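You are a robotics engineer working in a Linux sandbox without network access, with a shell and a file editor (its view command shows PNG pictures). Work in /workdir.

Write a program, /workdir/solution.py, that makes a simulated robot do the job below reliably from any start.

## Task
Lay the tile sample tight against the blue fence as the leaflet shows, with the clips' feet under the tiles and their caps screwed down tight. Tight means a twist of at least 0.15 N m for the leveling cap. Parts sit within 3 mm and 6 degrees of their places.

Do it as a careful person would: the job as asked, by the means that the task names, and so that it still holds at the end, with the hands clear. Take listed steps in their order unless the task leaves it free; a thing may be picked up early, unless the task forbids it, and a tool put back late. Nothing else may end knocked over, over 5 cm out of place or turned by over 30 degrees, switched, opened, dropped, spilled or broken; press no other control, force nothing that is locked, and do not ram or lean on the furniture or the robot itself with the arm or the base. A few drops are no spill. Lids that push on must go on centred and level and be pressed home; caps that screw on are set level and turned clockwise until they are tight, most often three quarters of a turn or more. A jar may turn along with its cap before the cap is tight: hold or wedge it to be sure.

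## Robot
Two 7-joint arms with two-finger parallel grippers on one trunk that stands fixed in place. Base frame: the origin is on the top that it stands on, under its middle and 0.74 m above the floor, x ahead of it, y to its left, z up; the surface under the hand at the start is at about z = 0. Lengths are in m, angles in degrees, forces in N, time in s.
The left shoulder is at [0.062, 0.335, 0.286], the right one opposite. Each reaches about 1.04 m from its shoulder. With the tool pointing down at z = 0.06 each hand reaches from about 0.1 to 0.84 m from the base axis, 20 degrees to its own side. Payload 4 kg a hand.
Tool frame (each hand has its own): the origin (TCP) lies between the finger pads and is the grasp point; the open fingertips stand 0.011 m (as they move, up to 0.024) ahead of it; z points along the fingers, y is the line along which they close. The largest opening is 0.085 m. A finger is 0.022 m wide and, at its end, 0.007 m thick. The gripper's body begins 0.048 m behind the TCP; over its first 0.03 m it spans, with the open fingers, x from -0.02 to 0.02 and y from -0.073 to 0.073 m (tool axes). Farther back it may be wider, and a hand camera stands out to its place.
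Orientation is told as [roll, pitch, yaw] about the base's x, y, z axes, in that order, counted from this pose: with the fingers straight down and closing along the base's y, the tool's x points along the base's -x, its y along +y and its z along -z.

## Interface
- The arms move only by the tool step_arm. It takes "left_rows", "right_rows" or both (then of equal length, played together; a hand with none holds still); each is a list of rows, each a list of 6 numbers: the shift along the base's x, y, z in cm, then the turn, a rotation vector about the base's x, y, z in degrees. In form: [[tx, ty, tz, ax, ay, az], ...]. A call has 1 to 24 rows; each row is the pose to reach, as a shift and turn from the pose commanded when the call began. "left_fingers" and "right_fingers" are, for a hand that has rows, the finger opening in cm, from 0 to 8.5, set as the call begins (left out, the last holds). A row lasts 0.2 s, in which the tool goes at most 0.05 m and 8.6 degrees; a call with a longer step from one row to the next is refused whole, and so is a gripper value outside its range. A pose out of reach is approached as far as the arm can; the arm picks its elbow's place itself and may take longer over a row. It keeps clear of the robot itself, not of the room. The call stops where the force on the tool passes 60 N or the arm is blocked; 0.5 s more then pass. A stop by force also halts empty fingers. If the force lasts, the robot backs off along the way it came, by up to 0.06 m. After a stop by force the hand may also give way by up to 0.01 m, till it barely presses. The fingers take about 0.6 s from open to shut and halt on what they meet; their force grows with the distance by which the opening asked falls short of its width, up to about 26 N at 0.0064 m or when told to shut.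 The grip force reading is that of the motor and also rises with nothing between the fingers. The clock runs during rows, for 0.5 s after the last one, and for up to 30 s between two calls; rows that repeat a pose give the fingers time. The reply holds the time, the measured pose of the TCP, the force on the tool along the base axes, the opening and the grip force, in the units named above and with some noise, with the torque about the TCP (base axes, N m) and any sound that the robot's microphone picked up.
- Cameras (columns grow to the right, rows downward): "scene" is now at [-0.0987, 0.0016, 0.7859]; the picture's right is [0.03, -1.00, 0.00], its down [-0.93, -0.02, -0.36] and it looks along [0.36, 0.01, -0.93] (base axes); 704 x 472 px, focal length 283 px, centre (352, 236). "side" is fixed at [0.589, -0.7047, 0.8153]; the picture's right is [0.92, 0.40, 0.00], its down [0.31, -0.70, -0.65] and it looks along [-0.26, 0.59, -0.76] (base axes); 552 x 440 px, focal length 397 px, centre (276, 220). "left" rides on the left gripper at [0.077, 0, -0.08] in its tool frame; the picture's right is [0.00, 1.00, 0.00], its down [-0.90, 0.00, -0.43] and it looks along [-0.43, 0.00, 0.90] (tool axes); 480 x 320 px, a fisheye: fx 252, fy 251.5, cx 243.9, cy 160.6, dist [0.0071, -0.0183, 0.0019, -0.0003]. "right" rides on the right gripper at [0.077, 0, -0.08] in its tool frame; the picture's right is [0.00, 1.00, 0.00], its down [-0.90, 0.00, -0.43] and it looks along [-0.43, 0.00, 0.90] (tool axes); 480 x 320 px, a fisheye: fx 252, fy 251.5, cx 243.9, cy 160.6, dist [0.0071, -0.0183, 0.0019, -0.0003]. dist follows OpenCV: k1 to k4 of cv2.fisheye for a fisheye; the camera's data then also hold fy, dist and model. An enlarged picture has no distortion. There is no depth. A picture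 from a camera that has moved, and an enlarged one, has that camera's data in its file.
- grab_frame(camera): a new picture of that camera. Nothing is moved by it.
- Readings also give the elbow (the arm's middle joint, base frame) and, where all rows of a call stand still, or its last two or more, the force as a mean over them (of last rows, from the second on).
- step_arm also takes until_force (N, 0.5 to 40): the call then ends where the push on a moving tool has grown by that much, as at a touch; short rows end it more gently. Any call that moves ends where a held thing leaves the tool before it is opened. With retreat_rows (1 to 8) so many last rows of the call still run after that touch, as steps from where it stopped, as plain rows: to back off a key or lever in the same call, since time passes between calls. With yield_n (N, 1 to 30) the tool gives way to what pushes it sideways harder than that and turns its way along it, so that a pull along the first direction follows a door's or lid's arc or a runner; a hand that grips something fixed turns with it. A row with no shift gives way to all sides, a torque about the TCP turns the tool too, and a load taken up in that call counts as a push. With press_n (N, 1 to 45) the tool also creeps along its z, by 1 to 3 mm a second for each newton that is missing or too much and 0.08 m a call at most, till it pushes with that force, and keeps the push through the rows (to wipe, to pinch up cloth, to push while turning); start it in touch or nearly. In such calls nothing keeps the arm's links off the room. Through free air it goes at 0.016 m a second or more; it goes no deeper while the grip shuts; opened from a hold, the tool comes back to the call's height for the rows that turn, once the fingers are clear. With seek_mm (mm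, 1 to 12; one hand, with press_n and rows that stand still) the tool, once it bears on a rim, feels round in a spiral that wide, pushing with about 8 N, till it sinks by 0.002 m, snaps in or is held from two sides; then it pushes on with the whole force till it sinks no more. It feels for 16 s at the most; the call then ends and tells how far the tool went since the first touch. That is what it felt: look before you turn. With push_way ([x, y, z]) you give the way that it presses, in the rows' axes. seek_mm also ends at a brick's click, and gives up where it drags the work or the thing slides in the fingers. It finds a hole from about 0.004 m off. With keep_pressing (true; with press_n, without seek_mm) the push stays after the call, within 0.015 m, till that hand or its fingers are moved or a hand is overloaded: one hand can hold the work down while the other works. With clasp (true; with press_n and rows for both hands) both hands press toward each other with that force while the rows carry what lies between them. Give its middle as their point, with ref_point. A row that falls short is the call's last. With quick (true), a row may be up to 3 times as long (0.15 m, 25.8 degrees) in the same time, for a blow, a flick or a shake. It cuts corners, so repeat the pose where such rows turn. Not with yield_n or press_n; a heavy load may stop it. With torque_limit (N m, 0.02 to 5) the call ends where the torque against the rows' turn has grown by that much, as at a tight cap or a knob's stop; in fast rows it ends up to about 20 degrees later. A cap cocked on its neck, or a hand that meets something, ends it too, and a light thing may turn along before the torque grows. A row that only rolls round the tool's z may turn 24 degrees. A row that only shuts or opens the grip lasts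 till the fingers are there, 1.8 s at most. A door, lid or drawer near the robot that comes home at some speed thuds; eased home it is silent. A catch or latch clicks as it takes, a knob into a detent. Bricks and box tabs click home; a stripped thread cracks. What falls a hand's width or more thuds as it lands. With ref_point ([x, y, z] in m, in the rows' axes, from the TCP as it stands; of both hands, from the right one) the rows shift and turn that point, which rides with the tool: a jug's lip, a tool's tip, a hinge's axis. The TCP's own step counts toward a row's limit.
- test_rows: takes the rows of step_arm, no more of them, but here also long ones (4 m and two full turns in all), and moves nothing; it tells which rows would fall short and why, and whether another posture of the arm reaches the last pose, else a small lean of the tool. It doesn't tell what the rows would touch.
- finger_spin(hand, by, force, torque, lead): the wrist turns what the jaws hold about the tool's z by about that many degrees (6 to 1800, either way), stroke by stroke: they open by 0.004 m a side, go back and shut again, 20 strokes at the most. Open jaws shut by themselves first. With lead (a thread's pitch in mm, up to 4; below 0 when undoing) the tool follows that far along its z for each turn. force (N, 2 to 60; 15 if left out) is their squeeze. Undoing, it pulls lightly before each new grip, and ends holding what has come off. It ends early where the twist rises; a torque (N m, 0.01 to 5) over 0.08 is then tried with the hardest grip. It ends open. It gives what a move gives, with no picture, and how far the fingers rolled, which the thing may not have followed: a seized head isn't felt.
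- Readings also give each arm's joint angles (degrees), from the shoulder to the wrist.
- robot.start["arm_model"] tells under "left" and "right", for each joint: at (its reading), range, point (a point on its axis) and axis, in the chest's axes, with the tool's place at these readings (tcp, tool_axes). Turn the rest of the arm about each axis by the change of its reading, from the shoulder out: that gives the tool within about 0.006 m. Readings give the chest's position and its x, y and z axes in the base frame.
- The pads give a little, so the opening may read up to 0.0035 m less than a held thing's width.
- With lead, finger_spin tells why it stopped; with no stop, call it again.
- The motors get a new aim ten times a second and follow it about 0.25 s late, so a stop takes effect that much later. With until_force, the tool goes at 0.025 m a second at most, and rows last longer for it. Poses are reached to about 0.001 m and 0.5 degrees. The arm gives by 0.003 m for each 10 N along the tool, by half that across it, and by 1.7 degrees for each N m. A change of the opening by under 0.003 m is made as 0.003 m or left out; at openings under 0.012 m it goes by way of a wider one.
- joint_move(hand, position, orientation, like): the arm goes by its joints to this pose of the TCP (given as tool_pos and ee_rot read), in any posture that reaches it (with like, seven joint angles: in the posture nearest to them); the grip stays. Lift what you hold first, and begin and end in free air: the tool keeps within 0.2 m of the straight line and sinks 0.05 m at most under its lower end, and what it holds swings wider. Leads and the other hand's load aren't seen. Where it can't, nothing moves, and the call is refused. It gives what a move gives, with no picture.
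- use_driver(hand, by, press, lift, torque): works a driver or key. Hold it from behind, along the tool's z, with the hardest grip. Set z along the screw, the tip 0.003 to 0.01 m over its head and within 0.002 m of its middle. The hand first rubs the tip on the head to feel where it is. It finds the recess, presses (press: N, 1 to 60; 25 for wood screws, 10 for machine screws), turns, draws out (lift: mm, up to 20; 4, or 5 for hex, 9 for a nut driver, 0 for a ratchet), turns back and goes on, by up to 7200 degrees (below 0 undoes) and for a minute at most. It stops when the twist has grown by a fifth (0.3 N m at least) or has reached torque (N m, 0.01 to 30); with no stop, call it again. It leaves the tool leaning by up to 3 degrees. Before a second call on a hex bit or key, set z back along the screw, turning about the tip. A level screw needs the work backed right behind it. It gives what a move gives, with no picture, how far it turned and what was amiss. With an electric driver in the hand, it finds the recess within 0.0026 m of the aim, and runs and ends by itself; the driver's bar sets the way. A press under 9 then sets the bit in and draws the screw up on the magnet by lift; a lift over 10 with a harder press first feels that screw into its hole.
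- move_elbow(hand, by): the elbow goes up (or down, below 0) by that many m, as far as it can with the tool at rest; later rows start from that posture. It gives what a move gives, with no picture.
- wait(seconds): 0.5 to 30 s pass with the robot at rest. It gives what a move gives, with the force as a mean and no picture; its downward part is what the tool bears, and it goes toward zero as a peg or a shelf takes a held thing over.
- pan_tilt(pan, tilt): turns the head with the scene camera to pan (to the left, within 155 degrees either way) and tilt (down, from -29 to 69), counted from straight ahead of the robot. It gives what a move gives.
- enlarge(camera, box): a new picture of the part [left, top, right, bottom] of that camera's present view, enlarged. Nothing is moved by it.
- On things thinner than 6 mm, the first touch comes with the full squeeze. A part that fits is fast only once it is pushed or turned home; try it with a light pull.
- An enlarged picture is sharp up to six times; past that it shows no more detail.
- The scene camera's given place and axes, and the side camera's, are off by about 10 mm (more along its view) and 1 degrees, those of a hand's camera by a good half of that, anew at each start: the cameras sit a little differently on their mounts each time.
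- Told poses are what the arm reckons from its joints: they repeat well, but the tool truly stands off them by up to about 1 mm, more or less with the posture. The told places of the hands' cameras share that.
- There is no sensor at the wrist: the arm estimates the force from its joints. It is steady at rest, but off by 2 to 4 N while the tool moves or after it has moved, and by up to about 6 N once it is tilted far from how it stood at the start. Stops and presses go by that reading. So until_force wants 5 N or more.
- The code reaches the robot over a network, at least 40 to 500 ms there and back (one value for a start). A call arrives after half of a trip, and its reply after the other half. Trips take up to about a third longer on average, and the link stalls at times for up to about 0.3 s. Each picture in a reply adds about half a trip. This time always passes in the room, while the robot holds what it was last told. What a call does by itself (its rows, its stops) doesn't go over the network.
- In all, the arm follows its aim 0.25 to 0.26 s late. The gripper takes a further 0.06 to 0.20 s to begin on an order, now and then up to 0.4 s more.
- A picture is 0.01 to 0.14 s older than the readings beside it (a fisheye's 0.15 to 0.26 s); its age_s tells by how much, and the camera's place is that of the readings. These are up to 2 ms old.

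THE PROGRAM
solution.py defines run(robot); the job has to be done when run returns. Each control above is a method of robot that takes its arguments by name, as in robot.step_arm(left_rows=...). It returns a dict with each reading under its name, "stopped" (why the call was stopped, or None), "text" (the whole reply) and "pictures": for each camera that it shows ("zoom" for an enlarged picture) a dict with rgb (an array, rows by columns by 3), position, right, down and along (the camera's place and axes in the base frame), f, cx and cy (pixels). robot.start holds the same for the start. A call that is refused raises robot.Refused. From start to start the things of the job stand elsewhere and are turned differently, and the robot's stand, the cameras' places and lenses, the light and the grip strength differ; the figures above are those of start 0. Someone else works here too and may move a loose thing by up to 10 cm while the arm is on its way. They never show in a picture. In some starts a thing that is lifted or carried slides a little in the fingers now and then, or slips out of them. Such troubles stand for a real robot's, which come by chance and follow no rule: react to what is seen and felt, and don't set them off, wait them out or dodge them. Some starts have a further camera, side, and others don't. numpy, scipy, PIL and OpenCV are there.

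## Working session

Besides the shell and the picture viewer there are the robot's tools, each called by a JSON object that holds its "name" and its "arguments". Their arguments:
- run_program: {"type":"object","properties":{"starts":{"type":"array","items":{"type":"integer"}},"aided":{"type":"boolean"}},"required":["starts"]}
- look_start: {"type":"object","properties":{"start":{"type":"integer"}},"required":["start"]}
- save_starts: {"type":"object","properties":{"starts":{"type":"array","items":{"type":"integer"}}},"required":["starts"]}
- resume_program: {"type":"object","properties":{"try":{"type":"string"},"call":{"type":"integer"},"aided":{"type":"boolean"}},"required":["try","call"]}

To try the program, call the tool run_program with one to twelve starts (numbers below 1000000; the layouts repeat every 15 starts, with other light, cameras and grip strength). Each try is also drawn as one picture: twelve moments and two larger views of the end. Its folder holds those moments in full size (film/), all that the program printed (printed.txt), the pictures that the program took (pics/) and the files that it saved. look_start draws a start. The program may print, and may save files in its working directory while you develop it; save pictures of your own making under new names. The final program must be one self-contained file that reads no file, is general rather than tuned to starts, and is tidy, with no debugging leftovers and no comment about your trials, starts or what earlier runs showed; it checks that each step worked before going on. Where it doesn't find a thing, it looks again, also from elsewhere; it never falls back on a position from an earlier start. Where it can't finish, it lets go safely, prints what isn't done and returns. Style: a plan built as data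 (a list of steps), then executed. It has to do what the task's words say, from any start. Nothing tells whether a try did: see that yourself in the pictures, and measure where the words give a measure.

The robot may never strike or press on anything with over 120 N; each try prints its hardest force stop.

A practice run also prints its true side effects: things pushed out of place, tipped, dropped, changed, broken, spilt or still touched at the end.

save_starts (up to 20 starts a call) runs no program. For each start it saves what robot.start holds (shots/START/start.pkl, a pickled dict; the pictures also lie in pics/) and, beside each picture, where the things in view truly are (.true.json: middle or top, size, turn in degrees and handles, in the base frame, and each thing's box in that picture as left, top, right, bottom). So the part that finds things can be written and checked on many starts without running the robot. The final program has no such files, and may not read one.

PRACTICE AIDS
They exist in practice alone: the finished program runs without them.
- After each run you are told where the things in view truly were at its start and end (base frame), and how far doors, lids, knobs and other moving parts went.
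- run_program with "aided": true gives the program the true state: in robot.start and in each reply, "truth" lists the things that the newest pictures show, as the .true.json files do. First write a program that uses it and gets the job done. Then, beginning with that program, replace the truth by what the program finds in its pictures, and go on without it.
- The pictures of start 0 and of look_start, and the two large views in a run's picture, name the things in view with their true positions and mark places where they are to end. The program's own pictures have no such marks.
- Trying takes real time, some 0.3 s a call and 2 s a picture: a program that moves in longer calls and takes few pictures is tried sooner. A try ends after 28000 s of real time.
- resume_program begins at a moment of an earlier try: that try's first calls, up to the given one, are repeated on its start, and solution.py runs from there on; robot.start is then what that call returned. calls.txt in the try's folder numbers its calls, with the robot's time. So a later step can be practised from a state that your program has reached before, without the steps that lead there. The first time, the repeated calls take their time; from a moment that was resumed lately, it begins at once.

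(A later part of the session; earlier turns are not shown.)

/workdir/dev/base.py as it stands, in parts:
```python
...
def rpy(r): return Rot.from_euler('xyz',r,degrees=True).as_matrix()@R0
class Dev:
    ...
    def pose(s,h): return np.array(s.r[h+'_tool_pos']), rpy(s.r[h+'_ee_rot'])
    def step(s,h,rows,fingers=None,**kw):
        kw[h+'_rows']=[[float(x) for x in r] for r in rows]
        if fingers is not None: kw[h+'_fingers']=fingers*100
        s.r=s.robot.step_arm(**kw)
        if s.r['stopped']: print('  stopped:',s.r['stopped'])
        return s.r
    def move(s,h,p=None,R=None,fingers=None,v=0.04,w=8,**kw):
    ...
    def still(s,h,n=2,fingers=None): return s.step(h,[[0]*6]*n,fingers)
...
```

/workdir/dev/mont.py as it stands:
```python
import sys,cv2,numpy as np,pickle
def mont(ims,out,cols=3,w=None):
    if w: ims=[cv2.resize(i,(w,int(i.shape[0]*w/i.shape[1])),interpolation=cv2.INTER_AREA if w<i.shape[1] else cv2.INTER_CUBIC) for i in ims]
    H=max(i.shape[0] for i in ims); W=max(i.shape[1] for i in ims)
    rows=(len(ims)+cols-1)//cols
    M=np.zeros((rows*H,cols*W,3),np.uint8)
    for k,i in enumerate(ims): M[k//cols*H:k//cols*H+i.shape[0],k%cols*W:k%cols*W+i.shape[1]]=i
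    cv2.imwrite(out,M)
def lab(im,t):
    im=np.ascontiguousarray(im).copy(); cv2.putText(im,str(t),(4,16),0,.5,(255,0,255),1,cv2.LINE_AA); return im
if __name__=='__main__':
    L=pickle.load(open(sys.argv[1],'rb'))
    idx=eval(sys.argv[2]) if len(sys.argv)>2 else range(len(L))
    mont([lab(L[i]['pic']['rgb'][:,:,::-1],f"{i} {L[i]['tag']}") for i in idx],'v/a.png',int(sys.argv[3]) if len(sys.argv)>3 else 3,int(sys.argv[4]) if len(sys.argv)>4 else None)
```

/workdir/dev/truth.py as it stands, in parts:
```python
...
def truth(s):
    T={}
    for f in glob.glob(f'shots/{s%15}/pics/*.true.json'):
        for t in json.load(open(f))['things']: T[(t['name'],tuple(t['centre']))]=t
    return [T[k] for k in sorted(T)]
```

View /workdir/start0/pics/000_scene.png

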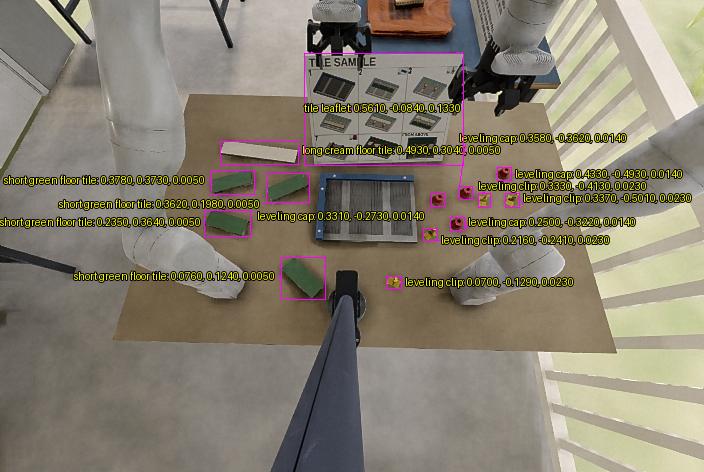

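View /workdir/start0/pics/000_side.png

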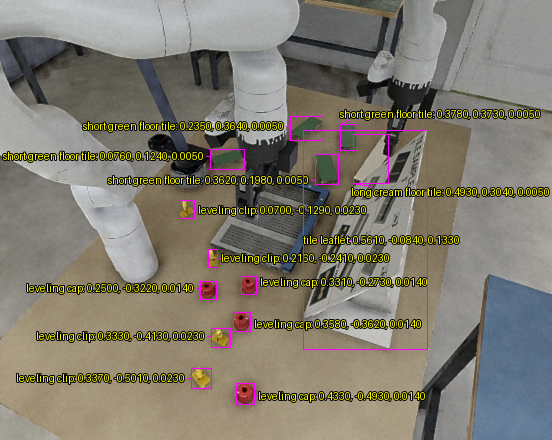

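```bash
cd /workdir; cat > dev/t.py <<'E'
import sys; sys.path.insert(0,'dev')
from mont import *; from truth import *
ims=[]
for s in range(15):
    d=pickle.load(open(f'shots/{s}/start.pkl','rb'))
    ims.append(lab(d['pictures']['scene']['rgb'][20:380,:,::-1],f"{s} {list(d['pictures'])}"))
    print(s,d['head pan, tilt'],d['chest position'],np.round(d['chest axes'][0],3),[ (np.round(t['centre'],3).tolist(),t['yaw'],t['size']) for t in truth(s) if 'leaflet' in t['name']], len(truth(s)))
mont(ims[:8],'v/a.png',2); mont(ims[8:],'v/b.png',2)
print(truth(0)[0]); print(d.keys())
E
python3 dev/t.py
```

```text
0 [1.5, 68.8] [0.0, 0.0001, 0.2859] [1. 0. 0.] [([0.561, -0.084, 0.133], -86.0, [0.42, 0.193, 0.265])] 14
1 [29.9, 60.6] [-0.0001, 0.0001, 0.2858] [1. 0. 0.] [([0.588, 0.123, 0.133], -84.0, [0.42, 0.193, 0.265])] 14
2 [10.2, 60.7] [0.0, -0.0001, 0.2858] [ 1. -0.  0.] [([0.568, -0.004, 0.133], -140.0, [0.42, 0.193, 0.265])] 14
3 [-30.7, 68.8] [0.0, -0.0, 0.2859] [1. 0. 0.] [([0.59, -0.281, 0.133], -96.0, [0.42, 0.193, 0.265])] 14
4 [-8.2, 63.4] [-0.0001, -0.0001, 0.2858] [1. 0. 0.] [([0.557, -0.097, 0.133], -102.0, [0.42, 0.193, 0.265])] 14
5 [7.7, 61.9] [-0.0001, 0.0, 0.2858] [1. 0. 0.] [([0.572, 0.092, 0.133], -77.0, [0.42, 0.193, 0.265])] 14
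6 [12.6, 63.0] [0.0, -0.0001, 0.2858] [ 1. -0.  0.] [([0.603, -0.053, 0.133], -141.0, [0.42, 0.193, 0.265])] 14
7 [13.2, 61.9] [-0.0, 0.0, 0.2858] [1. 0. 0.] [([0.569, 0.131, 0.133], -75.0, [0.42, 0.193, 0.265])] 14
8 [12.6, 68.0] [-0.0001, 0.0001, 0.2857] [1. 0. 0.] [([0.605, 0.239, 0.133], -86.0, [0.42, 0.193, 0.265])] 14
9 [3.2, 66.5] [-0.0, 0.0001, 0.286] [1. 0. 0.] [([0.57, -0.031, 0.133], -77.0, [0.42, 0.193, 0.265])] 14
10 [8.3, 62.0] [0.0, -0.0001, 0.2858] [ 1. -0.  0.] [([0.575, -0.061, 0.133], -145.0, [0.42, 0.193, 0.265])] 14
11 [4.3, 67.0] [-0.0001, 0.0, 0.2857] [1. 0. 0.] [([0.612, 0.105, 0.133], -96.0, [0.42, 0.193, 0.265])] 14
12 [6.1, 63.4] [-0.0001, -0.0001, 0.2858] [1. 0. 0.] [([0.59, 0.052, 0.133], -96.0, [0.42, 0.193, 0.265])] 14
13 [16.3, 65.5] [-0.0, -0.0, 0.2856] [ 1. -0.  0.] [([0.575, -0.021, 0.133], -130.0, [0.42, 0.193, 0.265])] 14
14 [11.2, 66.0] [0.0001, -0.0001, 0.2858] [1. 0. 0.] [([0.576, 0.184, 0.133], -94.0, [0.42, 0.193, 0.265])] 14
{'name': 'leveling cap', 'centre': [0.25, -0.322, 0.014], 'size': [0.036, 0.034, 0.028], 'yaw': 96.0, 'tilt': 0, 'foot_top_z': [0.0, 0.028], 'box': [26, -53, 66, -13]}
dict_keys(['stopped', 'text', 'time_s', 'left_tool_pos', 'left_ee_rot', 'left_force', 'left_torque', 'left_finger_gap', 'left_finger_force', 'left_joint angles', 'left_elbow', 'right_tool_pos', 'right_ee_rot', 'right_force', 'right_torque', 'right_finger_gap', 'right_finger_force', 'right_joint angles', 'right_elbow', 'chest position', 'chest axes', 'head pan, tilt', 'pictures', 'arm_model'])
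```

View /workdir/v/a.png

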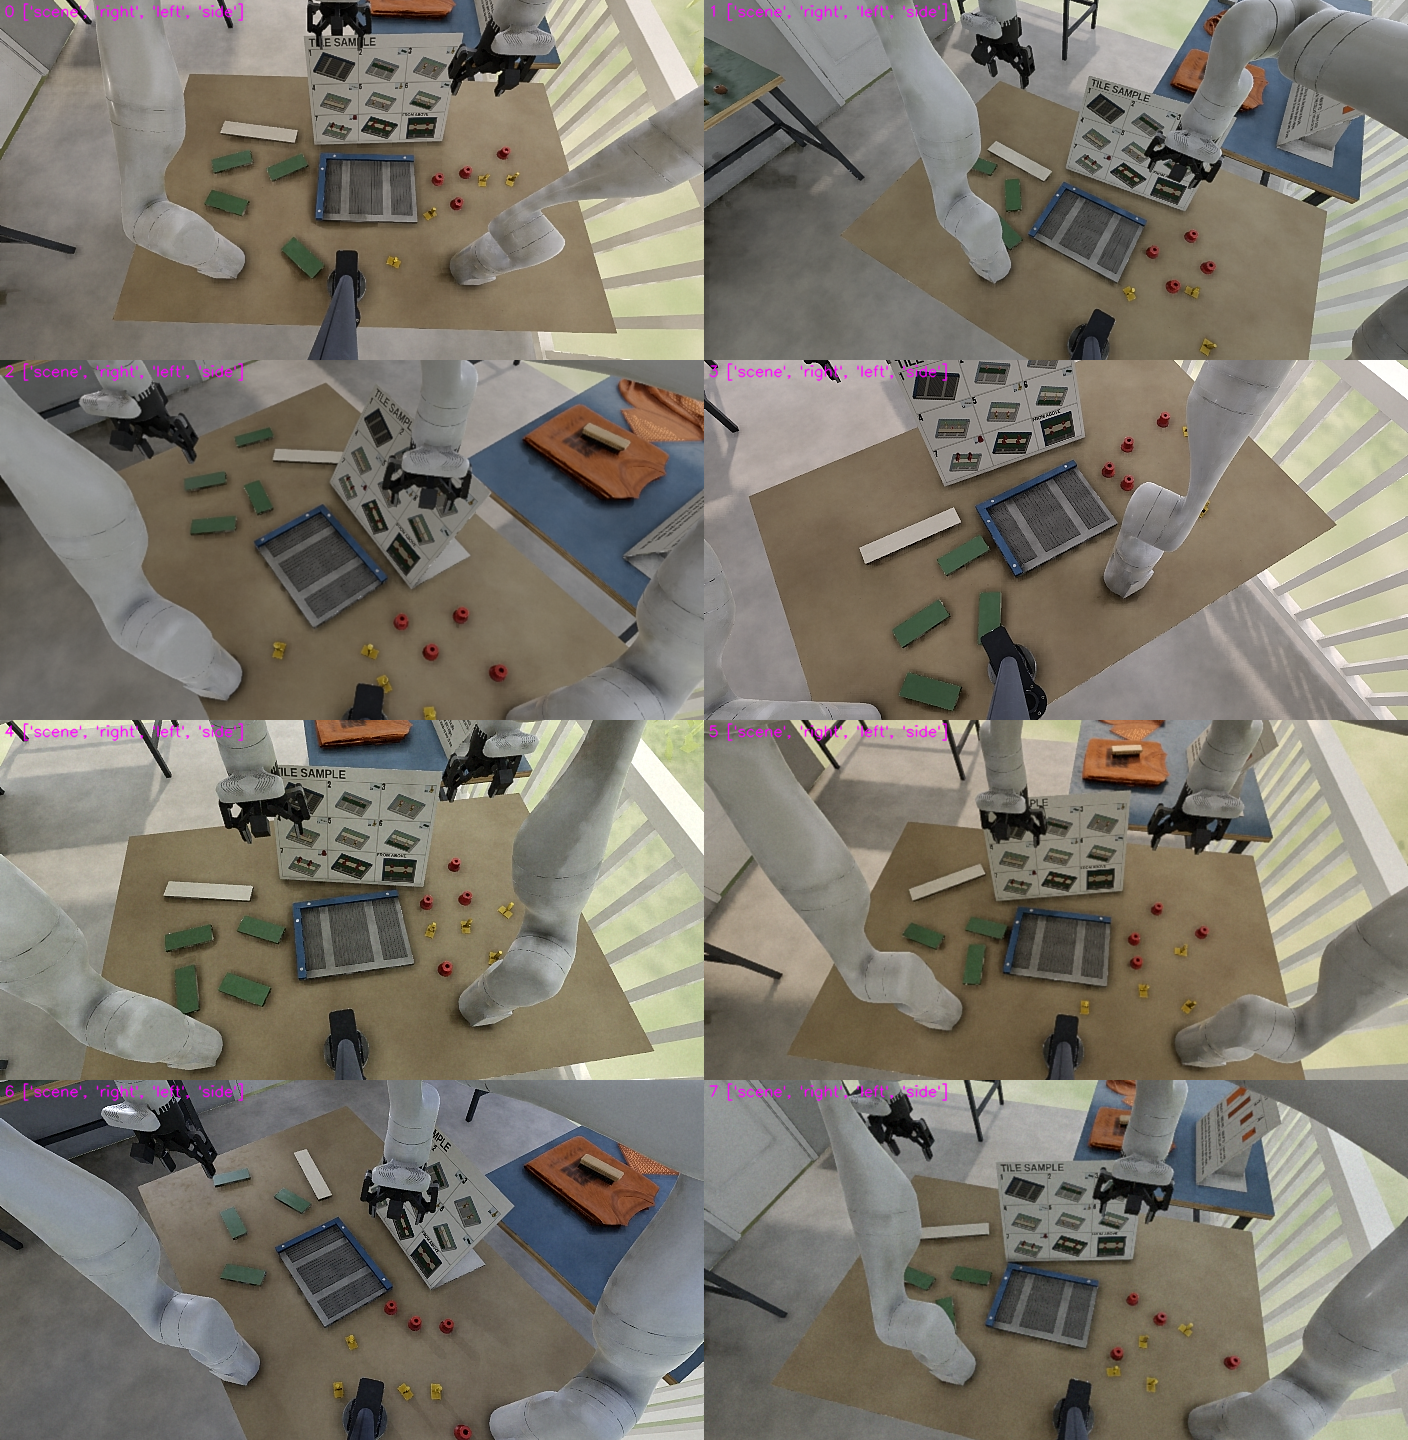

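View /workdir/v/b.png

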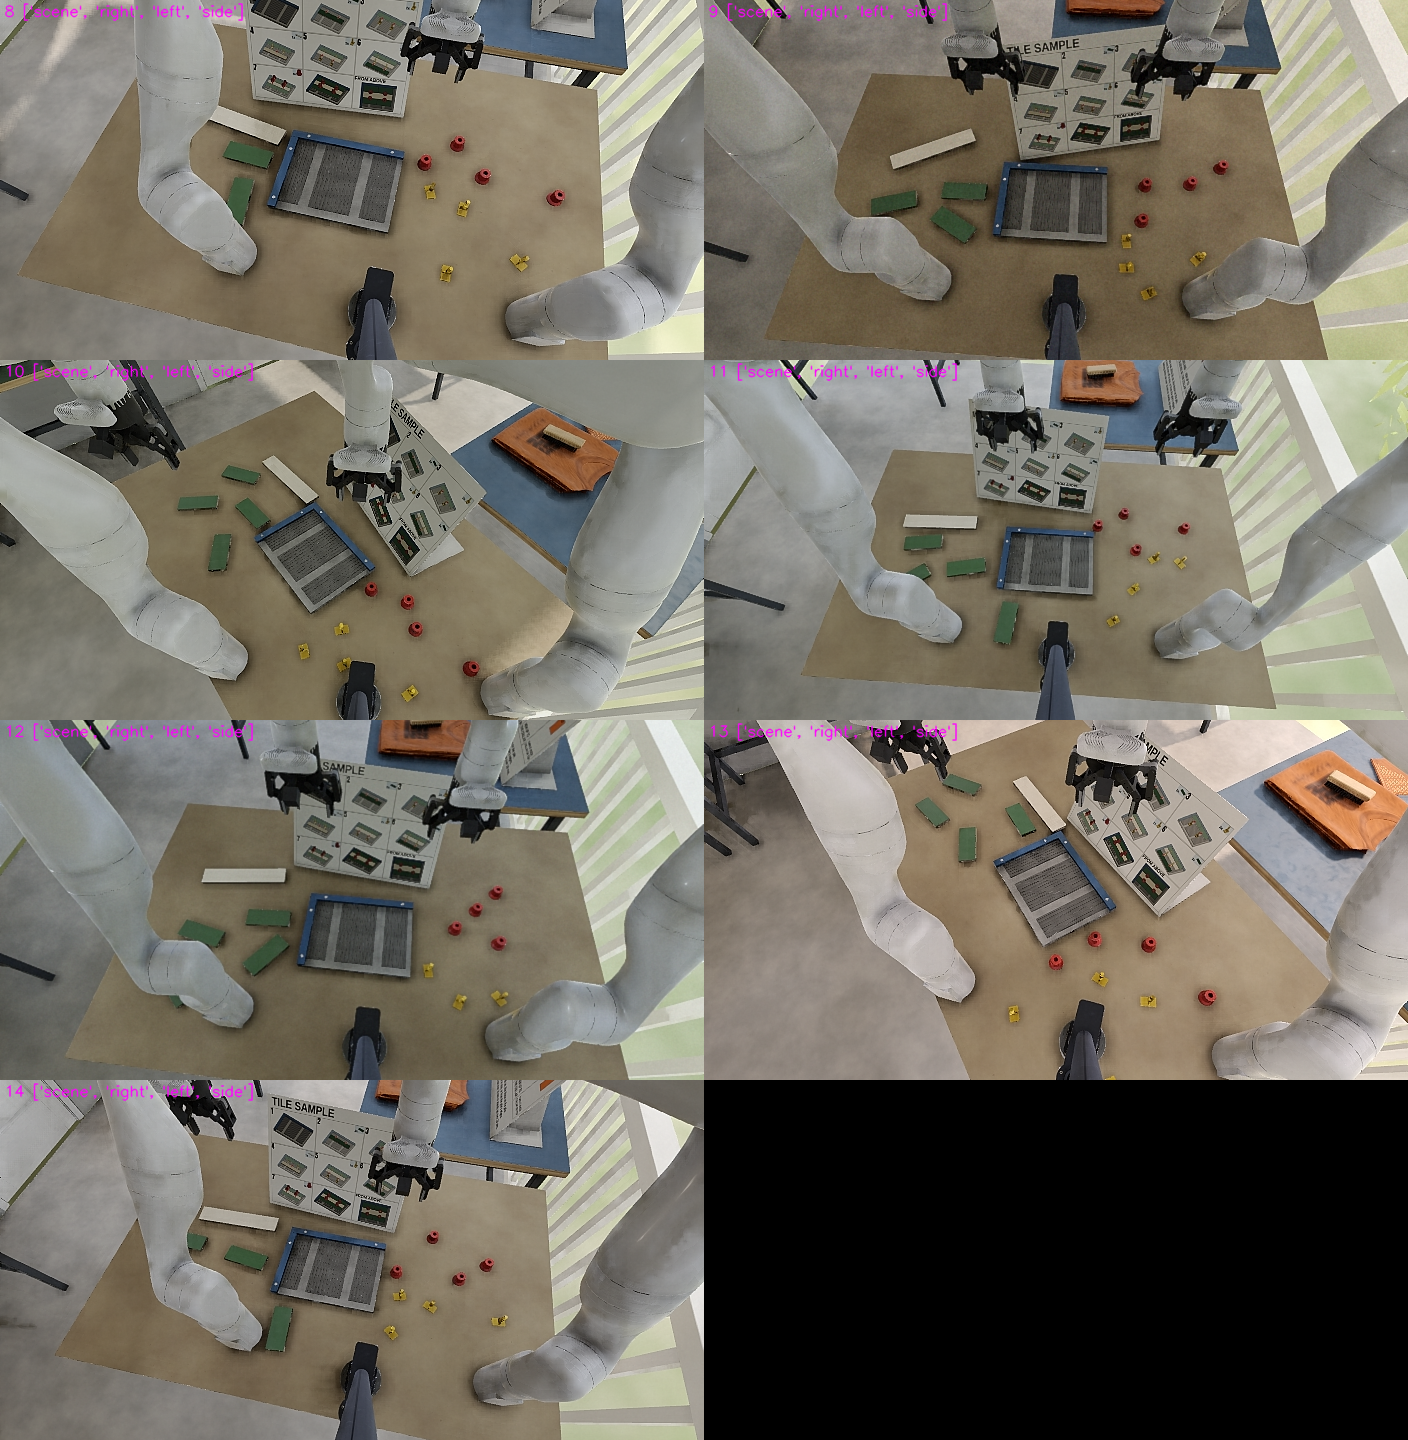

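```bash
cd /workdir; cat dev/base.py - > solution.py <<'E'
def T(d,tag):
    print('  truth',tag,[(t['name'].split()[1],t['centre'],t['yaw'],t['tilt']) for t in d.robot.grab_frame(camera='scene')['truth'] if 0.15<t['centre'][0]<.41 and -.2<t['centre'][1]<.1])
def extra(r): return [l for l in r['text'].split('\n') if not l.startswith(('left','right','chest','head','time'))]
def run(robot):
    d=Dev(robot); Y=lambda a:rpy([0,0,a]); h='right'
    c=d.pose(h)[0][:2]
    def sh(tag):
        r=d.r; print(tag,r['time_s'],r[h+'_tool_pos'],r[h+'_ee_rot'][2],'F',r[h+'_force'],'Tz',r[h+'_torque'][2],'gap',r[h+'_finger_gap'],extra(r) or '')
    def turn(a,lead=0,step=20,still=0,**kw):
        n=int(np.ceil(abs(a)/step))
        return d.step(h,[[0,0,lead*a*min(i,n)/n/3600,0,0,a*min(i,n)/n] for i in range(1,n+1+still)],**kw)
    z=.0665
    d.still(h,3,.036); turn(100); d.move(h,[*c,z]); d.still(h,3,.015); sh('grip')
    for k in range(5):
        r=turn(-200,2.5,still=3); sh('turn'); z-=.0025*200/360
        d.still(h,3,.036); turn(200); d.move(h,[*c,z]); d.still(h,3,.015); sh('grip'); T(d,k)
    for j in range(2):
      for k in range(20):
        r=turn(-10,2.5,still=4); sh('more')
        if k%4==3: T(d,'more')
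        if r[h+'_torque'][2]>.3 or r[h+'_torque'][2]<-.3: return
      z-=.0025*200/360
      d.still(h,3,.036); turn(200); d.move(h,[*c,z]); d.still(h,3,.015); sh('grip'); T(d,k)
E
```

```text
(no output)
```

{"name": "resume_program", "arguments": {"try": "013_start0", "call": 122, "aided": true}}

```text
start 0: the program ran to its end; ended at 285 s after 75 calls; force stops 0; side effects: lev cap2 is still touched; picture: runs/014_start0/film.png
truly, at the start (base frame, m): short green floor tile middle [0.076, 0.124, 0.005], turned -131.0 degrees; short green floor tile middle [0.235, 0.364, 0.005], turned -106.0 degrees; short green floor tile middle [0.362, 0.198, 0.005], turned -61.0 degrees; short green floor tile middle [0.378, 0.373, 0.005], turned -70.0 degrees; long cream floor tile middle [0.493, 0.304, 0.005], turned -97.0 degrees; leveling clip middle [0.07, -0.129, 0.023], turned 156.0 degrees; leveling clip middle [0.216, -0.241, 0.023], turned -148.0 degrees; leveling clip middle [0.333, -0.413, 0.023], turned -95.0 degrees; leveling clip middle [0.337, -0.501, 0.023], turned -113.0 degrees; leveling cap middle [0.331, -0.273, 0.014], turned -64.0 degrees; leveling cap middle [0.25, -0.322, 0.014], turned 96.0 degrees; leveling cap middle [0.358, -0.362, 0.014], turned -165.0 degrees; leveling cap middle [0.433, -0.493, 0.014], turned 101.0 degrees; tile leaflet middle [0.561, -0.084, 0.133], turned -86.0 degrees
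truly, at the end (base frame, m): short green floor tile middle [0.076, 0.124, 0.005], turned -131.0 degrees; short green floor tile middle [0.235, 0.364, 0.005], turned -106.0 degrees; short green floor tile middle [0.362, -0.118, 0.02], turned -91.0 degrees; short green floor tile middle [0.378, 0.373, 0.005], turned -70.0 degrees; long cream floor tile middle [0.31, -0.052, 0.02], turned -92.0 degrees; leveling clip middle [0.07, -0.129, 0.023], turned 156.0 degrees; leveling clip middle [0.216, -0.241, 0.023], turned -148.0 degrees; leveling clip middle [0.335, -0.112, 0.036], turned -94.0 degrees; leveling clip middle [0.337, -0.501, 0.023], turned -113.0 degrees; leveling cap middle [0.331, -0.273, 0.014], turned -64.0 degrees; leveling cap middle [0.25, -0.322, 0.014], turned 96.0 degrees; leveling cap middle [0.335, -0.112, 0.039], turned 177.0 degrees; leveling cap middle [0.433, -0.493, 0.014], turned 101.0 degrees; tile leaflet middle [0.561, -0.084, 0.133], turned -86.0 degrees
.336, -0.112, 0.035], -92.0, 1), ('cap', [0.336, -0.112, 0.04], -38.0, 1)]
more 250.1 [0.3356, -0.1121, 0.058] -116.6 F [0.3, -0.3, -0.5] Tz -0.05 gap 0.026 
more 251.7 [0.3359, -0.112, 0.0579] -126.4 F [0.1, 0.0, -1.4] Tz 0.1 gap 0.026 
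more 253.4 [0.3358, -0.1115, 0.0579] -136.3 F [-0.1, -2.1, -1.2] Tz 0.05 gap 0.026 
more 255.1 [0.3359, -0.1117, 0.0578] -146.4 F [-1.0, -0.5, -1.5] Tz -0.01 gap 0.026 
  truth more [('green', [0.363, -0.117, 0.02], -90.0, 0), ('cream', [0.31, -0.052, 0.02], -91.0, 0), ('clip', [0.336, -0.111, 0.035], -91.0, 0), ('cap', [0.336, -0.111, 0.04], -77.0, 0)]
more 256.9 [0.336, -0.1117, 0.0577] -156.4 F [-0.6, -1.0, 1.5] Tz -0.05 gap 0.026 
more 258.6 [0.3361, -0.1118, 0.0577] -166.4 F [0.5, -1.1, 2.0] Tz 0.05 gap 0.026 
more 260.3 [0.336, -0.112, 0.0576] -176.8 F [-0.1, -1.1, 2.9] Tz 0.01 gap 0.026 
more 261.9 [0.3364, -0.1119, 0.0574] 173.5 F [0.1, -0.7, 2.3] Tz 0.09 gap 0.026 
  truth more [('green', [0.363, -0.117, 0.02], -90.0, 0), ('cream', [0.31, -0.052, 0.02], -91.0, 0), ('clip', [0.336, -0.112, 0.035], -90.0, 0), ('cap', [0.336, -0.112, 0.04], -117.0, 0)]
grip 269.4 [0.3358, -0.1121, 0.0579] 13.5 F [-0.5, 0.7, -1.0] Tz 0.04 gap 0.0267 
  truth 19 [('green', [0.363, -0.117, 0.02], -90.0, 0), ('cream', [0.31, -0.052, 0.02], -91.0, 0), ('clip', [0.336, -0.112, 0.035], -90.0, 0), ('cap', [0.336, -0.112, 0.039], -117.0, 0)]
more 271.2 [0.3355, -0.1119, 0.058] 3.4 F [0.1, -1.1, -1.5] Tz 0.1 gap 0.0267 
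more 272.9 [0.336, -0.1121, 0.058] -6.7 F [-1.0, 0.2, -2.3] Tz 0.02 gap 0.0267 
more 274.6 [0.336, -0.1121, 0.058] -16.6 F [-0.4, -2.3, -2.0] Tz -0.13 gap 0.0267 
more 276.2 [0.336, -0.1122, 0.0579] -26.6 F [0.2, 0.2, -1.7] Tz -0.01 gap 0.0267 
  truth more [('green', [0.363, -0.117, 0.02], -90.0, 0), ('cream', [0.31, -0.052, 0.02], -91.0, 0), ('clip', [0.336, -0.112, 0.036], -92.0, 0), ('cap', [0.336, -0.112, 0.039], -157.0, 0)]
more 278.1 [0.3359, -0.1121, 0.0579] -36.4 F [-0.4, -2.1, -2.0] Tz 0.01 gap 0.0267 
more 279.8 [0.3356, -0.1122, 0.0579] -46.3 F [-0.9, -2.5, -1.8] Tz 0.18 gap 0.0267 
more 281.4 [0.3353, -0.1121, 0.0577] -56.3 F [-0.4, -0.4, -2.3] Tz 0.04 gap 0.0267 
more 283.1 [0.3354, -0.1119, 0.0576] -66.6 F [-1.9, -0.7, -1.0] Tz 0.01 gap 0.0265 
  truth more [('green', [0.362, -0.117, 0.02], -91.0, 0), ('cream', [0.31, -0.052, 0.02], -92.0, 0), ('clip', [0.336, -0.112, 0.036], -93.0, 0), ('cap', [0.336, -0.112, 0.039], -180.0, 0)]
more 284.9 [0.3353, -0.1116, 0.0576] -76.0 F [-2.5, -1.4, -2.4] Tz 0.31 gap 0.0256
```

```bash
cd /workdir; cut -c1-200 runs/014_start0/printed.txt | head -40; tail -30 runs/014_start0/calls.txt | tr '\n' ';'
cat dev/base.py - > solution.py <<'E'
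def T(d,tag):
    print('  truth',tag,[(t['name'].split()[1],t['centre'],t['yaw'],t['tilt']) for t in d.robot.grab_frame(camera='scene')['truth'] if 0.15<t['centre'][0]<.41 and -.2<t['centre'][1]<.1])
def extra(r): return [l for l in r['text'].split('\n') if not l.startswith(('left','right','chest','head','time'))]
def run(robot):
    d=Dev(robot); Y=lambda a:rpy([0,0,a]); h='right'
    def sh(tag):
        r=d.r; print(tag,r['time_s'],r[h+'_tool_pos'],r[h+'_ee_rot'][2],'F',r[h+'_force'],'Tz',r[h+'_torque'][2],'gap',r[h+'_finger_gap'],extra(r) or '')
    print([robot.wait(seconds=.5)[h+'_torque'][2] for _ in range(8)])
    print([robot.wait(seconds=3)[h+'_torque'][2] for _ in range(4)])
    T(d,'before')
    d.r=robot.finger_spin(hand=h,by=360,force=15,torque=.25,lead=2.5); sh('spin'); T(d,'after')
    d.r=robot.finger_spin(hand=h,by=60,force=15,torque=.25,lead=2.5); sh('spin'); T(d,'after')
    d.r=robot.finger_spin(hand=h,by=60,force=15,torque=.4,lead=2.5); sh('spin'); T(d,'after')
    d.r=robot.finger_spin(hand=h,by=60,force=15,torque=.8,lead=2.5); sh('spin'); T(d,'after')
E
```

```text
grip 173.4 [0.3359, -0.1124, 0.0665] 13.4 F [0.6, -0.4, -2.2] Tz 0.0 gap 0.0267 
turn 177.0 [0.3364, -0.1121, 0.0654] 173.3 F [0.4, 0.2, -2.2] Tz -0.02 gap 0.0267 
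grip 184.1 [0.3356, -0.1118, 0.0645] 13.3 F [0.9, -0.5, -1.8] Tz 0.04 gap 0.026 
  truth 0 [('green', [0.363, -0.117, 0.02], -90.0, 0), ('cream', [0.31, -0.053, 0.02], -91.0, 0), ('clip', [0.336, -0.111, 0.035], -90.0, 0), ('cap', [0.336, -0.111, 0.046], 159.0, 0)]
turn 187.9 [0.3362, -0.1121, 0.0632] 173.2 F [0.4, -2.1, -1.8] Tz 0.01 gap 0.026 
grip 194.9 [0.3361, -0.1112, 0.0639] 13.5 F [0.7, -0.5, -1.6] Tz -0.08 gap 0.0267 
  truth 1 [('green', [0.363, -0.117, 0.02], -90.0, 0), ('cream', [0.31, -0.053, 0.02], -91.0, 0), ('clip', [0.336, -0.111, 0.035], -90.0, 1), ('cap', [0.336, -0.111, 0.045], -40.0, 1)]
turn 198.8 [0.3362, -0.112, 0.0626] 172.9 F [-0.4, -1.3, -2.3] Tz -0.11 gap 0.0267 
grip 205.8 [0.3358, -0.1124, 0.0627] 13.2 F [0.4, 0.4, -1.6] Tz 0.06 gap 0.026 
  truth 2 [('green', [0.363, -0.117, 0.02], -90.0, 0), ('cream', [0.31, -0.052, 0.02], -91.0, 0), ('clip', [0.337, -0.112, 0.035], -90.0, 0), ('cap', [0.337, -0.112, 0.043], 119.0, 0)]
turn 209.8 [0.3363, -0.1127, 0.0612] 173.4 F [0.5, -1.6, -1.8] Tz 0.07 gap 0.026 
grip 216.8 [0.3356, -0.1119, 0.061] 13.2 F [0.3, -0.5, -1.6] Tz -0.05 gap 0.0267 
  truth 3 [('green', [0.363, -0.117, 0.02], -90.0, 0), ('cream', [0.31, -0.052, 0.02], -91.0, 0), ('clip', [0.335, -0.112, 0.035], -91.0, 0), ('cap', [0.335, -0.112, 0.042], -79.0, 0)]
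turn 220.8 [0.3359, -0.1123, 0.0597] 173.3 F [-0.2, 0.0, 0.3] Tz 0.0 gap 0.0267 
grip 227.6 [0.3361, -0.1122, 0.0585] 13.4 F [1.3, -0.2, -3.0] Tz -0.05 gap 0.026 
  truth 4 [('green', [0.363, -0.117, 0.02], -90.0, 0), ('cream', [0.31, -0.052, 0.02], -91.0, 0), ('clip', [0.336, -0.112, 0.035], -91.0, 0), ('cap', [0.336, -0.112, 0.041], 82.0, 0)]
more 229.5 [0.3362, -0.1118, 0.0585] 3.5 F [0.4, -1.4, -1.8] Tz -0.05 gap 0.026 
more 231.2 [0.3359, -0.1122, 0.0584] -6.6 F [0.3, 0.7, -1.3] Tz 0.0 gap 0.026 
more 232.8 [0.336, -0.1118, 0.0583] -16.7 F [1.2, -0.5, -0.7] Tz 0.12 gap 0.026 
more 234.5 [0.3358, -0.1122, 0.0583] -26.5 F [0.8, -0.3, -0.5] Tz -0.08 gap 0.026 
  truth more [('green', [0.363, -0.117, 0.02], -90.0, 0), ('cream', [0.31, -0.052, 0.02], -91.0, 0), ('clip', [0.336, -0.112, 0.035], -92.0, 0), ('cap', [0.336, -0.112, 0.04], 42.0, 0)]
more 236.4 [0.3356, -0.1116, 0.0586] -36.6 F [1.3, -0.5, -1.5] Tz 0.0 gap 0.026 
more 238.0 [0.3357, -0.1121, 0.0585] -46.7 F [0.2, -0.7, -1.3] Tz 0.08 gap 0.026 
more 239.7 [0.3358, -0.1119, 0.0584] -56.4 F [0.6, -0.4, -0.9] Tz 0.06 gap 0.026 
more 241.3 [0.3356, -0.1116, 0.0584] -66.6 F [1.7, -1.6, -2.1] Tz 0.14 gap 0.026 
  truth more [('green', [0.363, -0.117, 0.02], -90.0, 0), ('cream', [0.31, -0.052, 0.02], -91.0, 0), ('clip', [0.336, -0.112, 0.035], -91.0, 0), ('cap', [0.336, -0.111, 0.04], 2.0, 0)]
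more 243.2 [0.3356, -0.1119, 0.0583] -76.4 F [1.1, -1.0, -1.4] Tz 0.04 gap 0.026 
more 244.9 [0.3355, -0.112, 0.0583] -86.3 F [-0.5, 0.3, -3.3] Tz 0.03 gap 0.026 
more 246.5 [0.3357, -0.1115, 0.0582] -96.5 F [-0.4, 0.1, -2.4] Tz 0.01 gap 0.026 
more 248.2 [0.3357, -0.1116, 0.0582] -106.7 F [0.1, -0.1, -1.2] Tz 0.09 gap 0.026 
  truth more [('green', [0.363, -0.117, 0.02], -90.0, 0), ('cream', [0.31, -0.052, 0.02], -91.0, 0), ('clip', [0.336, -0.112, 0.035], -92.0, 1), ('cap', [0.336, -0.112, 0.04], -38.0, 1)]
more 250.1 [0.3356, -0.1121, 0.058] -116.6 F [0.3, -0.3, -0.5] Tz -0.05 gap 0.026 
more 251.7 [0.3359, -0.112, 0.0579] -126.4 F [0.1, 0.0, -1.4] Tz 0.1 gap 0.026 
more 253.4 [0.3358, -0.1115, 0.0579] -136.3 F [-0.1, -2.1, -1.2] Tz 0.05 gap 0.026 
more 255.1 [0.3359, -0.1117, 0.0578] -146.4 F [-1.0, -0.5, -1.5] Tz -0.01 gap 0.026 
  truth more [('green', [0.363, -0.117, 0.02], -90.0, 0), ('cream', [0.31, -0.052, 0.02], -91.0, 0), ('clip', [0.336, -0.111, 0.035], -91.0, 0), ('cap', [0.336, -0.111, 0.04], -77.0, 0)]
more 256.9 [0.336, -0.1117, 0.0577] -156.4 F [-0.6, -1.0, 1.5] Tz -0.05 gap 0.026 
more 258.6 [0.3361, -0.1118, 0.0577] -166.4 F [0.5, -1.1, 2.0] Tz 0.05 gap 0.026 
more 260.3 [0.336, -0.112, 0.0576] -176.8 F [-0.1, -1.1, 2.9] Tz 0.01 gap 0.026 
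more 261.9 [0.3364, -0.1119, 0.0574] 173.5 F [0.1, -0.7, 2.3] Tz 0.09 gap 0.026 
168 244.9 s step_arm;169 246.5 s step_arm;170 248.2 s step_arm;171 248.3 s grab_frame;172 250.1 s step_arm;173 251.7 s step_arm;174 253.4 s step_arm;175 255.1 s step_arm;176 255.2 s grab_frame;177 256.9 s step_arm;178 258.6 s step_arm;179 260.3 s step_arm;180 261.9 s step_arm;181 262.1 s grab_frame;182 263.6 s step_arm;183 266.9 s step_arm;184 267.7 s step_arm;185 269.4 s step_arm;186 269.5 s grab_frame;187 271.2 s step_arm;188 272.9 s step_arm;189 274.6 s step_arm;190 276.2 s step_arm;191 276.4 s grab_frame;192 278.1 s step_arm;193 279.8 s step_arm;194 281.4 s step_arm;195 283.1 s step_arm;196 283.2 s grab_frame;197 284.9 s step_arm;
```

{"name": "resume_program", "arguments": {"try": "014_start0", "call": 185, "aided": true}}

```text
start 0: the program ran to its end; ended at 340 s after 21 calls; force stops 0; side effects: none; picture: runs/015_start0/film.png
truly, at the start (base frame, m): short green floor tile middle [0.076, 0.124, 0.005], turned -131.0 degrees; short green floor tile middle [0.235, 0.364, 0.005], turned -106.0 degrees; short green floor tile middle [0.362, 0.198, 0.005], turned -61.0 degrees; short green floor tile middle [0.378, 0.373, 0.005], turned -70.0 degrees; long cream floor tile middle [0.493, 0.304, 0.005], turned -97.0 degrees; leveling clip middle [0.07, -0.129, 0.023], turned 156.0 degrees; leveling clip middle [0.216, -0.241, 0.023], turned -148.0 degrees; leveling clip middle [0.333, -0.413, 0.023], turned -95.0 degrees; leveling clip middle [0.337, -0.501, 0.023], turned -113.0 degrees; leveling cap middle [0.331, -0.273, 0.014], turned -64.0 degrees; leveling cap middle [0.25, -0.322, 0.014], turned 96.0 degrees; leveling cap middle [0.358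, -0.362, 0.014], turned -165.0 degrees; leveling cap middle [0.433, -0.493, 0.014], turned 101.0 degrees; tile leaflet middle [0.561, -0.084, 0.133], turned -86.0 degrees
truly, at the end (base frame, m): short green floor tile middle [0.076, 0.124, 0.005], turned -131.0 degrees; short green floor tile middle [0.235, 0.364, 0.005], turned -106.0 degrees; short green floor tile middle [0.36, -0.118, 0.02], turned -92.0 degrees; short green floor tile middle [0.378, 0.373, 0.005], turned -70.0 degrees; long cream floor tile middle [0.308, -0.052, 0.02], turned -93.0 degrees; leveling clip middle [0.07, -0.129, 0.023], turned 156.0 degrees; leveling clip middle [0.216, -0.241, 0.023], turned -148.0 degrees; leveling clip middle [0.332, -0.112, 0.036], turned -95.0 degrees; leveling clip middle [0.337, -0.501, 0.023], turned -113.0 degrees; leveling cap middle [0.331, -0.273, 0.014], turned -64.0 degrees; leveling cap middle [0.25, -0.322, 0.014], turned 96.0 degrees; leveling cap middle [0.332, -0.112, 0.039], turned 161.0 degrees; leveling cap middle [0.433, -0.493, 0.014], turned 101.0 degrees; tile leaflet middle [0.561, -0.084, 0.133], turned -86.0 degrees
[0.03, 0.04, 0.03, 0.04, 0.04, 0.04, 0.03, 0.04]
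[0.04, 0.04, 0.05, 0.05]
  truth before [('green', [0.363, -0.117, 0.02], -90.0, 0), ('cream', [0.31, -0.052, 0.02], -91.0, 0), ('clip', [0.336, -0.112, 0.035], -90.0, 0), ('cap', [0.336, -0.112, 0.039], -117.0, 0)]
spin 308.2 [0.3358, -0.113, 0.0579] -5.0 F [1.0, 1.3, -2.0] Tz 0.02 gap 0.0407 ['fingers rolled: 55.0', 'strokes: 2', 'stopped: the twist at the wrist rose to the torque asked for']
  truth after [('green', [0.362, -0.117, 0.02], -90.0, 0), ('cream', [0.308, -0.053, 0.02], -91.0, 0), ('clip', [0.335, -0.113, 0.036], -93.0, 0), ('cap', [0.335, -0.113, 0.039], 174.0, 0)]
spin 320.3 [0.336, -0.1132, 0.0577] -13.4 F [-0.7, 1.0, -2.6] Tz 0.08 gap 0.0392 ['fingers rolled: 2.0', 'strokes: 2', 'stopped: the twist at the wrist rose to the torque asked for']
  truth after [('green', [0.361, -0.117, 0.02], -90.0, 0), ('cream', [0.306, -0.053, 0.02], -91.0, 0), ('clip', [0.333, -0.112, 0.036], -93.0, 0), ('cap', [0.333, -0.112, 0.039], 169.0, 0)]
spin 332.3 [0.3362, -0.1137, 0.0574] -21.6 F [-0.6, 0.5, -2.3] Tz -0.02 gap 0.0392 ['fingers rolled: 2.0', 'strokes: 2', 'stopped: the twist at the wrist rose to the torque asked for']
  truth after [('green', [0.36, -0.116, 0.02], -89.0, 0), ('cream', [0.304, -0.053, 0.02], -90.0, 0), ('clip', [0.332, -0.112, 0.036], -92.0, 0), ('cap', [0.332, -0.112, 0.039], 164.0, 0)]
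spin 339.6 [0.3334, -0.1186, 0.0576] -81.9 F [1.2, 0.1, -2.3] Tz -0.04 gap 0.0396 ['fingers rolled: 60.0', 'strokes: 1']
  truth after [('green', [0.36, -0.118, 0.02], -92.0, 0), ('cream', [0.308, -0.052, 0.02], -93.0, 0), ('clip', [0.332, -0.112, 0.036], -95.0, 0), ('cap', [0.332, -0.112, 0.039], 161.0, 0)]
```

```bash
cd /workdir; cat dev/base.py - > solution.py <<'E'
def T(d):
    return [(t['name'].split()[1][:3],[round(x*1e3) for x in t['centre']],t['yaw']) for t in d.robot.grab_frame(camera='scene')['truth'] if 0.15<t['centre'][0]<.41 and -.2<t['centre'][1]<.1]
def extra(r): return [l for l in r['text'].split('\n') if not l.startswith(('left','right','chest','head','time'))]
def run(robot):
    d=Dev(robot); Y=lambda a:rpy([0,0,a]); h='right'
    out=open('o.txt','w')
    def sh(tag):
        r=d.r; t=T(d); print(r[h+'_ee_rot'][2],np.round(np.array(r[h+'_tool_pos'])*1e3,1),r[h+'_force'],'Tz',r[h+'_torque'][2],'gap',r[h+'_finger_gap'],extra(r) or '','rel',(t[-1][2]-t[-2][2])%360,[(x[1][:2],x[2]) for x in t[:3]],file=out)
    def turn(a,lead=0,step=20,still=0,**kw):
        n=int(np.ceil(abs(a)/step))
        return d.step(h,[[0,0,lead*a*min(i,n)/n/3600,0,0,a*min(i,n)/n] for i in range(1,n+1+still)],**kw)
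    turn(-30,2.5); sh('')
    for k in range(36):
        turn(-4,0,still=1); sh('')
    out.close()
E
```

```text
(no output)
```

{"name": "resume_program", "arguments": {"try": "014_start0", "call": 185, "aided": true}}

```text
start 0: the program ran to its end; ended at 318 s after 74 calls; force stops 0; side effects: lev cap2 is still touched; picture: runs/016_start0/film.png
truly, at the start (base frame, m): short green floor tile middle [0.076, 0.124, 0.005], turned -131.0 degrees; short green floor tile middle [0.235, 0.364, 0.005], turned -106.0 degrees; short green floor tile middle [0.362, 0.198, 0.005], turned -61.0 degrees; short green floor tile middle [0.378, 0.373, 0.005], turned -70.0 degrees; long cream floor tile middle [0.493, 0.304, 0.005], turned -97.0 degrees; leveling clip middle [0.07, -0.129, 0.023], turned 156.0 degrees; leveling clip middle [0.216, -0.241, 0.023], turned -148.0 degrees; leveling clip middle [0.333, -0.413, 0.023], turned -95.0 degrees; leveling clip middle [0.337, -0.501, 0.023], turned -113.0 degrees; leveling cap middle [0.331, -0.273, 0.014], turned -64.0 degrees; leveling cap middle [0.25, -0.322, 0.014], turned 96.0 degrees; leveling cap middle [0.358, -0.362, 0.014], turned -165.0 degrees; leveling cap middle [0.433, -0.493, 0.014], turned 101.0 degrees; tile leaflet middle [0.561, -0.084, 0.133], turned -86.0 degrees
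truly, at the end (base frame, m): short green floor tile middle [0.076, 0.124, 0.005], turned -131.0 degrees; short green floor tile middle [0.235, 0.364, 0.005], turned -106.0 degrees; short green floor tile middle [0.361, -0.119, 0.021], turned -92.0 degrees; short green floor tile middle [0.378, 0.373, 0.005], turned -70.0 degrees; long cream floor tile middle [0.311, -0.051, 0.021], turned -94.0 degrees; leveling clip middle [0.07, -0.129, 0.023], turned 156.0 degrees; leveling clip middle [0.216, -0.241, 0.023], turned -148.0 degrees; leveling clip middle [0.334, -0.112, 0.036], turned -95.0 degrees; leveling clip middle [0.337, -0.501, 0.023], turned -113.0 degrees; leveling cap middle [0.331, -0.273, 0.014], turned -64.0 degrees; leveling cap middle [0.25, -0.322, 0.014], turned 96.0 degrees; leveling cap middle [0.334, -0.112, 0.04], turned 166.0 degrees; leveling cap middle [0.433, -0.493, 0.014], turned 101.0 degrees; tile leaflet middle [0.561, -0.084, 0.133], turned -86.0 degrees
```

```bash
cd /workdir; cat runs/016_start0/o.txt
```

```text
-16.5 [ 336.2 -111.8   57.5] [0.2, -1.0, -1.5] Tz 0.08 gap 0.0267  rel 304.0 [([363, -117], -90.0), ([310, -52], -91.0), ([336, -112], -91.0)]
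-20.7 [ 335.9 -111.9   57.5] [-0.5, -0.3, -1.8] Tz 0.06 gap 0.0267  rel 300.0 [([363, -117], -90.0), ([310, -52], -91.0), ([336, -112], -91.0)]
-24.8 [ 335.8 -112.1   57.5] [-0.6, -2.1, -0.7] Tz -0.02 gap 0.0267  rel 298.0 [([363, -117], -90.0), ([310, -52], -91.0), ([336, -112], -93.0)]
-28.7 [ 335.9 -111.7   57.5] [0.2, -0.9, -1.7] Tz -0.02 gap 0.0267  rel 292.0 [([363, -117], -90.0), ([310, -52], -91.0), ([336, -112], -91.0)]
-32.4 [ 335.7 -111.9   57.5] [1.2, 0.0, -1.7] Tz 0.03 gap 0.0267  rel 289.0 [([363, -117], -90.0), ([310, -52], -91.0), ([336, -112], -92.0)]
-36.7 [ 335.7 -112.    57.5] [1.6, -3.8, 0.4] Tz -0.01 gap 0.0267  rel 285.0 [([363, -117], -90.0), ([310, -52], -91.0), ([336, -112], -92.0)]
-40.5 [ 335.4 -112.2   57.5] [1.1, -0.9, -2.0] Tz 0.15 gap 0.0267  rel 281.0 [([363, -117], -90.0), ([310, -52], -91.0), ([336, -112], -92.0)]
-44.4 [ 335.4 -112.1   57.5] [-1.9, -2.3, -2.2] Tz 0.23 gap 0.0267  rel 278.0 [([363, -117], -91.0), ([310, -52], -91.0), ([336, -112], -93.0)]
-48.1 [ 335.4 -112.1   57.5] [-1.4, -4.0, -1.8] Tz 0.32 gap 0.0267  rel 275.0 [([363, -117], -91.0), ([310, -52], -91.0), ([336, -112], -93.0)]
-52.1 [ 335.3 -111.8   57.4] [-0.4, -3.0, -1.0] Tz 0.36 gap 0.0267  rel 273.0 [([363, -117], -91.0), ([310, -52], -91.0), ([336, -112], -93.0)]
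-56.3 [ 336.  -112.6   57.5] [-1.2, -3.4, -0.8] Tz 0.24 gap 0.0267  rel 273.0 [([363, -117], -91.0), ([310, -52], -91.0), ([336, -112], -93.0)]
-60.5 [ 335.8 -112.6   57.5] [-1.8, -2.0, -1.5] Tz 0.21 gap 0.0267  rel 273.0 [([362, -117], -91.0), ([310, -52], -91.0), ([335, -112], -93.0)]
-64.3 [ 335.6 -112.2   57.5] [-2.1, -1.6, -1.0] Tz 0.23 gap 0.0265  rel 273.0 [([362, -117], -91.0), ([310, -52], -91.0), ([335, -112], -93.0)]
-68.6 [ 335.6 -112.2   57.4] [-0.7, -2.0, -1.8] Tz 0.04 gap 0.026  rel 273.0 [([362, -118], -91.0), ([310, -52], -91.0), ([335, -112], -93.0)]
-72.0 [ 334.7 -112.1   57.2] [-1.4, -2.7, -2.0] Tz 0.27 gap 0.0256  rel 273.0 [([362, -118], -91.0), ([310, -52], -92.0), ([335, -112], -94.0)]
-75.9 [ 334.5 -112.1   57.3] [-2.1, -2.8, -3.0] Tz 0.25 gap 0.0256  rel 270.0 [([362, -118], -92.0), ([310, -52], -92.0), ([335, -112], -94.0)]
-80.0 [ 334.3 -112.    57.3] [-2.1, -1.3, -2.9] Tz 0.4 gap 0.0256  rel 267.0 [([361, -118], -92.0), ([310, -52], -93.0), ([334, -112], -94.0)]
-83.8 [ 334.2 -112.1   57.2] [-1.6, -3.5, -2.1] Tz 0.41 gap 0.026  rel 265.0 [([361, -118], -92.0), ([310, -52], -93.0), ([334, -112], -95.0)]
-87.8 [ 334.2 -112.2   57.3] [-3.9, -2.2, -2.0] Tz 0.38 gap 0.026  rel 262.0 [([361, -118], -92.0), ([310, -52], -93.0), ([334, -112], -95.0)]
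-91.8 [ 334.4 -111.7   57.3] [-4.2, -3.0, -0.9] Tz 0.41 gap 0.0265  rel 262.0 [([361, -118], -92.0), ([310, -52], -93.0), ([334, -112], -95.0)]
-96.1 [ 334.5 -111.6   57.3] [-1.2, -2.1, -1.6] Tz 0.38 gap 0.0267  rel 262.0 [([361, -118], -92.0), ([310, -52], -93.0), ([334, -112], -95.0)]
-99.9 [ 334.6 -111.    57.3] [-1.8, 0.5, -0.7] Tz 0.36 gap 0.0267  rel 262.0 [([361, -118], -92.0), ([310, -52], -93.0), ([334, -112], -95.0)]
-103.9 [ 334.7 -111.5   57.3] [-2.6, -0.4, -1.4] Tz 0.28 gap 0.0267  rel 262.0 [([361, -118], -92.0), ([311, -52], -93.0), ([334, -112], -95.0)]
-108.2 [ 334.9 -111.5   57.4] [-2.8, 0.2, -1.3] Tz 0.3 gap 0.0267  rel 262.0 [([361, -118], -92.0), ([311, -52], -93.0), ([335, -113], -95.0)]
-112.5 [ 335.4 -111.4   57.2] [-3.5, 0.4, -1.3] Tz 0.15 gap 0.0265  rel 261.0 [([361, -118], -92.0), ([311, -52], -93.0), ([335, -113], -94.0)]
-116.6 [ 335.6 -111.2   57.2] [0.7, 0.2, -1.6] Tz 0.06 gap 0.026  rel 261.0 [([362, -118], -92.0), ([311, -52], -93.0), ([335, -113], -94.0)]
-120.0 [ 336.1 -110.6   57.4] [0.4, 2.0, -2.4] Tz 0.34 gap 0.0256  rel 262.0 [([361, -118], -92.0), ([311, -52], -93.0), ([335, -113], -95.0)]
-123.8 [ 335.5 -111.4   57.3] [-0.8, 1.8, -1.7] Tz 0.28 gap 0.026  rel 262.0 [([361, -119], -92.0), ([311, -52], -93.0), ([335, -113], -95.0)]
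-128.0 [ 335.  -112.1   57.4] [-1.4, 0.7, -2.0] Tz 0.29 gap 0.0265  rel 262.0 [([361, -119], -92.0), ([311, -52], -93.0), ([335, -112], -95.0)]
-132.1 [ 335.5 -111.8   57.3] [-2.0, 0.4, -2.0] Tz 0.28 gap 0.0267  rel 262.0 [([361, -119], -92.0), ([311, -52], -93.0), ([335, -112], -95.0)]
-136.3 [ 335.  -112.3   57.3] [-1.7, 0.2, -2.8] Tz 0.13 gap 0.0267  rel 262.0 [([361, -119], -92.0), ([311, -52], -93.0), ([335, -112], -95.0)]
-140.2 [ 335.9 -111.8   57.4] [-0.4, -1.2, -3.3] Tz 0.16 gap 0.0267  rel 262.0 [([361, -118], -92.0), ([311, -52], -93.0), ([335, -112], -95.0)]
-144.2 [ 335.9 -112.    57.5] [-0.2, 0.1, -3.1] Tz 0.03 gap 0.0267  rel 261.0 [([362, -118], -91.0), ([311, -52], -93.0), ([335, -112], -94.0)]
-148.2 [ 336.2 -111.7   57.9] [0.7, 0.3, -1.9] Tz 0.13 gap 0.0267  rel 262.0 [([361, -118], -92.0), ([311, -52], -93.0), ([334, -112], -95.0)]
-152.4 [ 336.2 -111.7   58. ] [1.1, 0.1, -1.5] Tz 0.11 gap 0.0265  rel 261.0 [([361, -118], -91.0), ([311, -52], -93.0), ([335, -112], -94.0)]
-156.1 [ 336.3 -111.8   57.9] [2.0, -0.7, -1.5] Tz 0.21 gap 0.026  rel 261.0 [([361, -119], -92.0), ([311, -52], -93.0), ([334, -113], -95.0)]
-160.0 [ 336.7 -111.7   57.8] [2.3, -0.7, -1.7] Tz 0.36 gap 0.026  rel 261.0 [([361, -119], -92.0), ([311, -51], -94.0), ([334, -112], -95.0)]
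```

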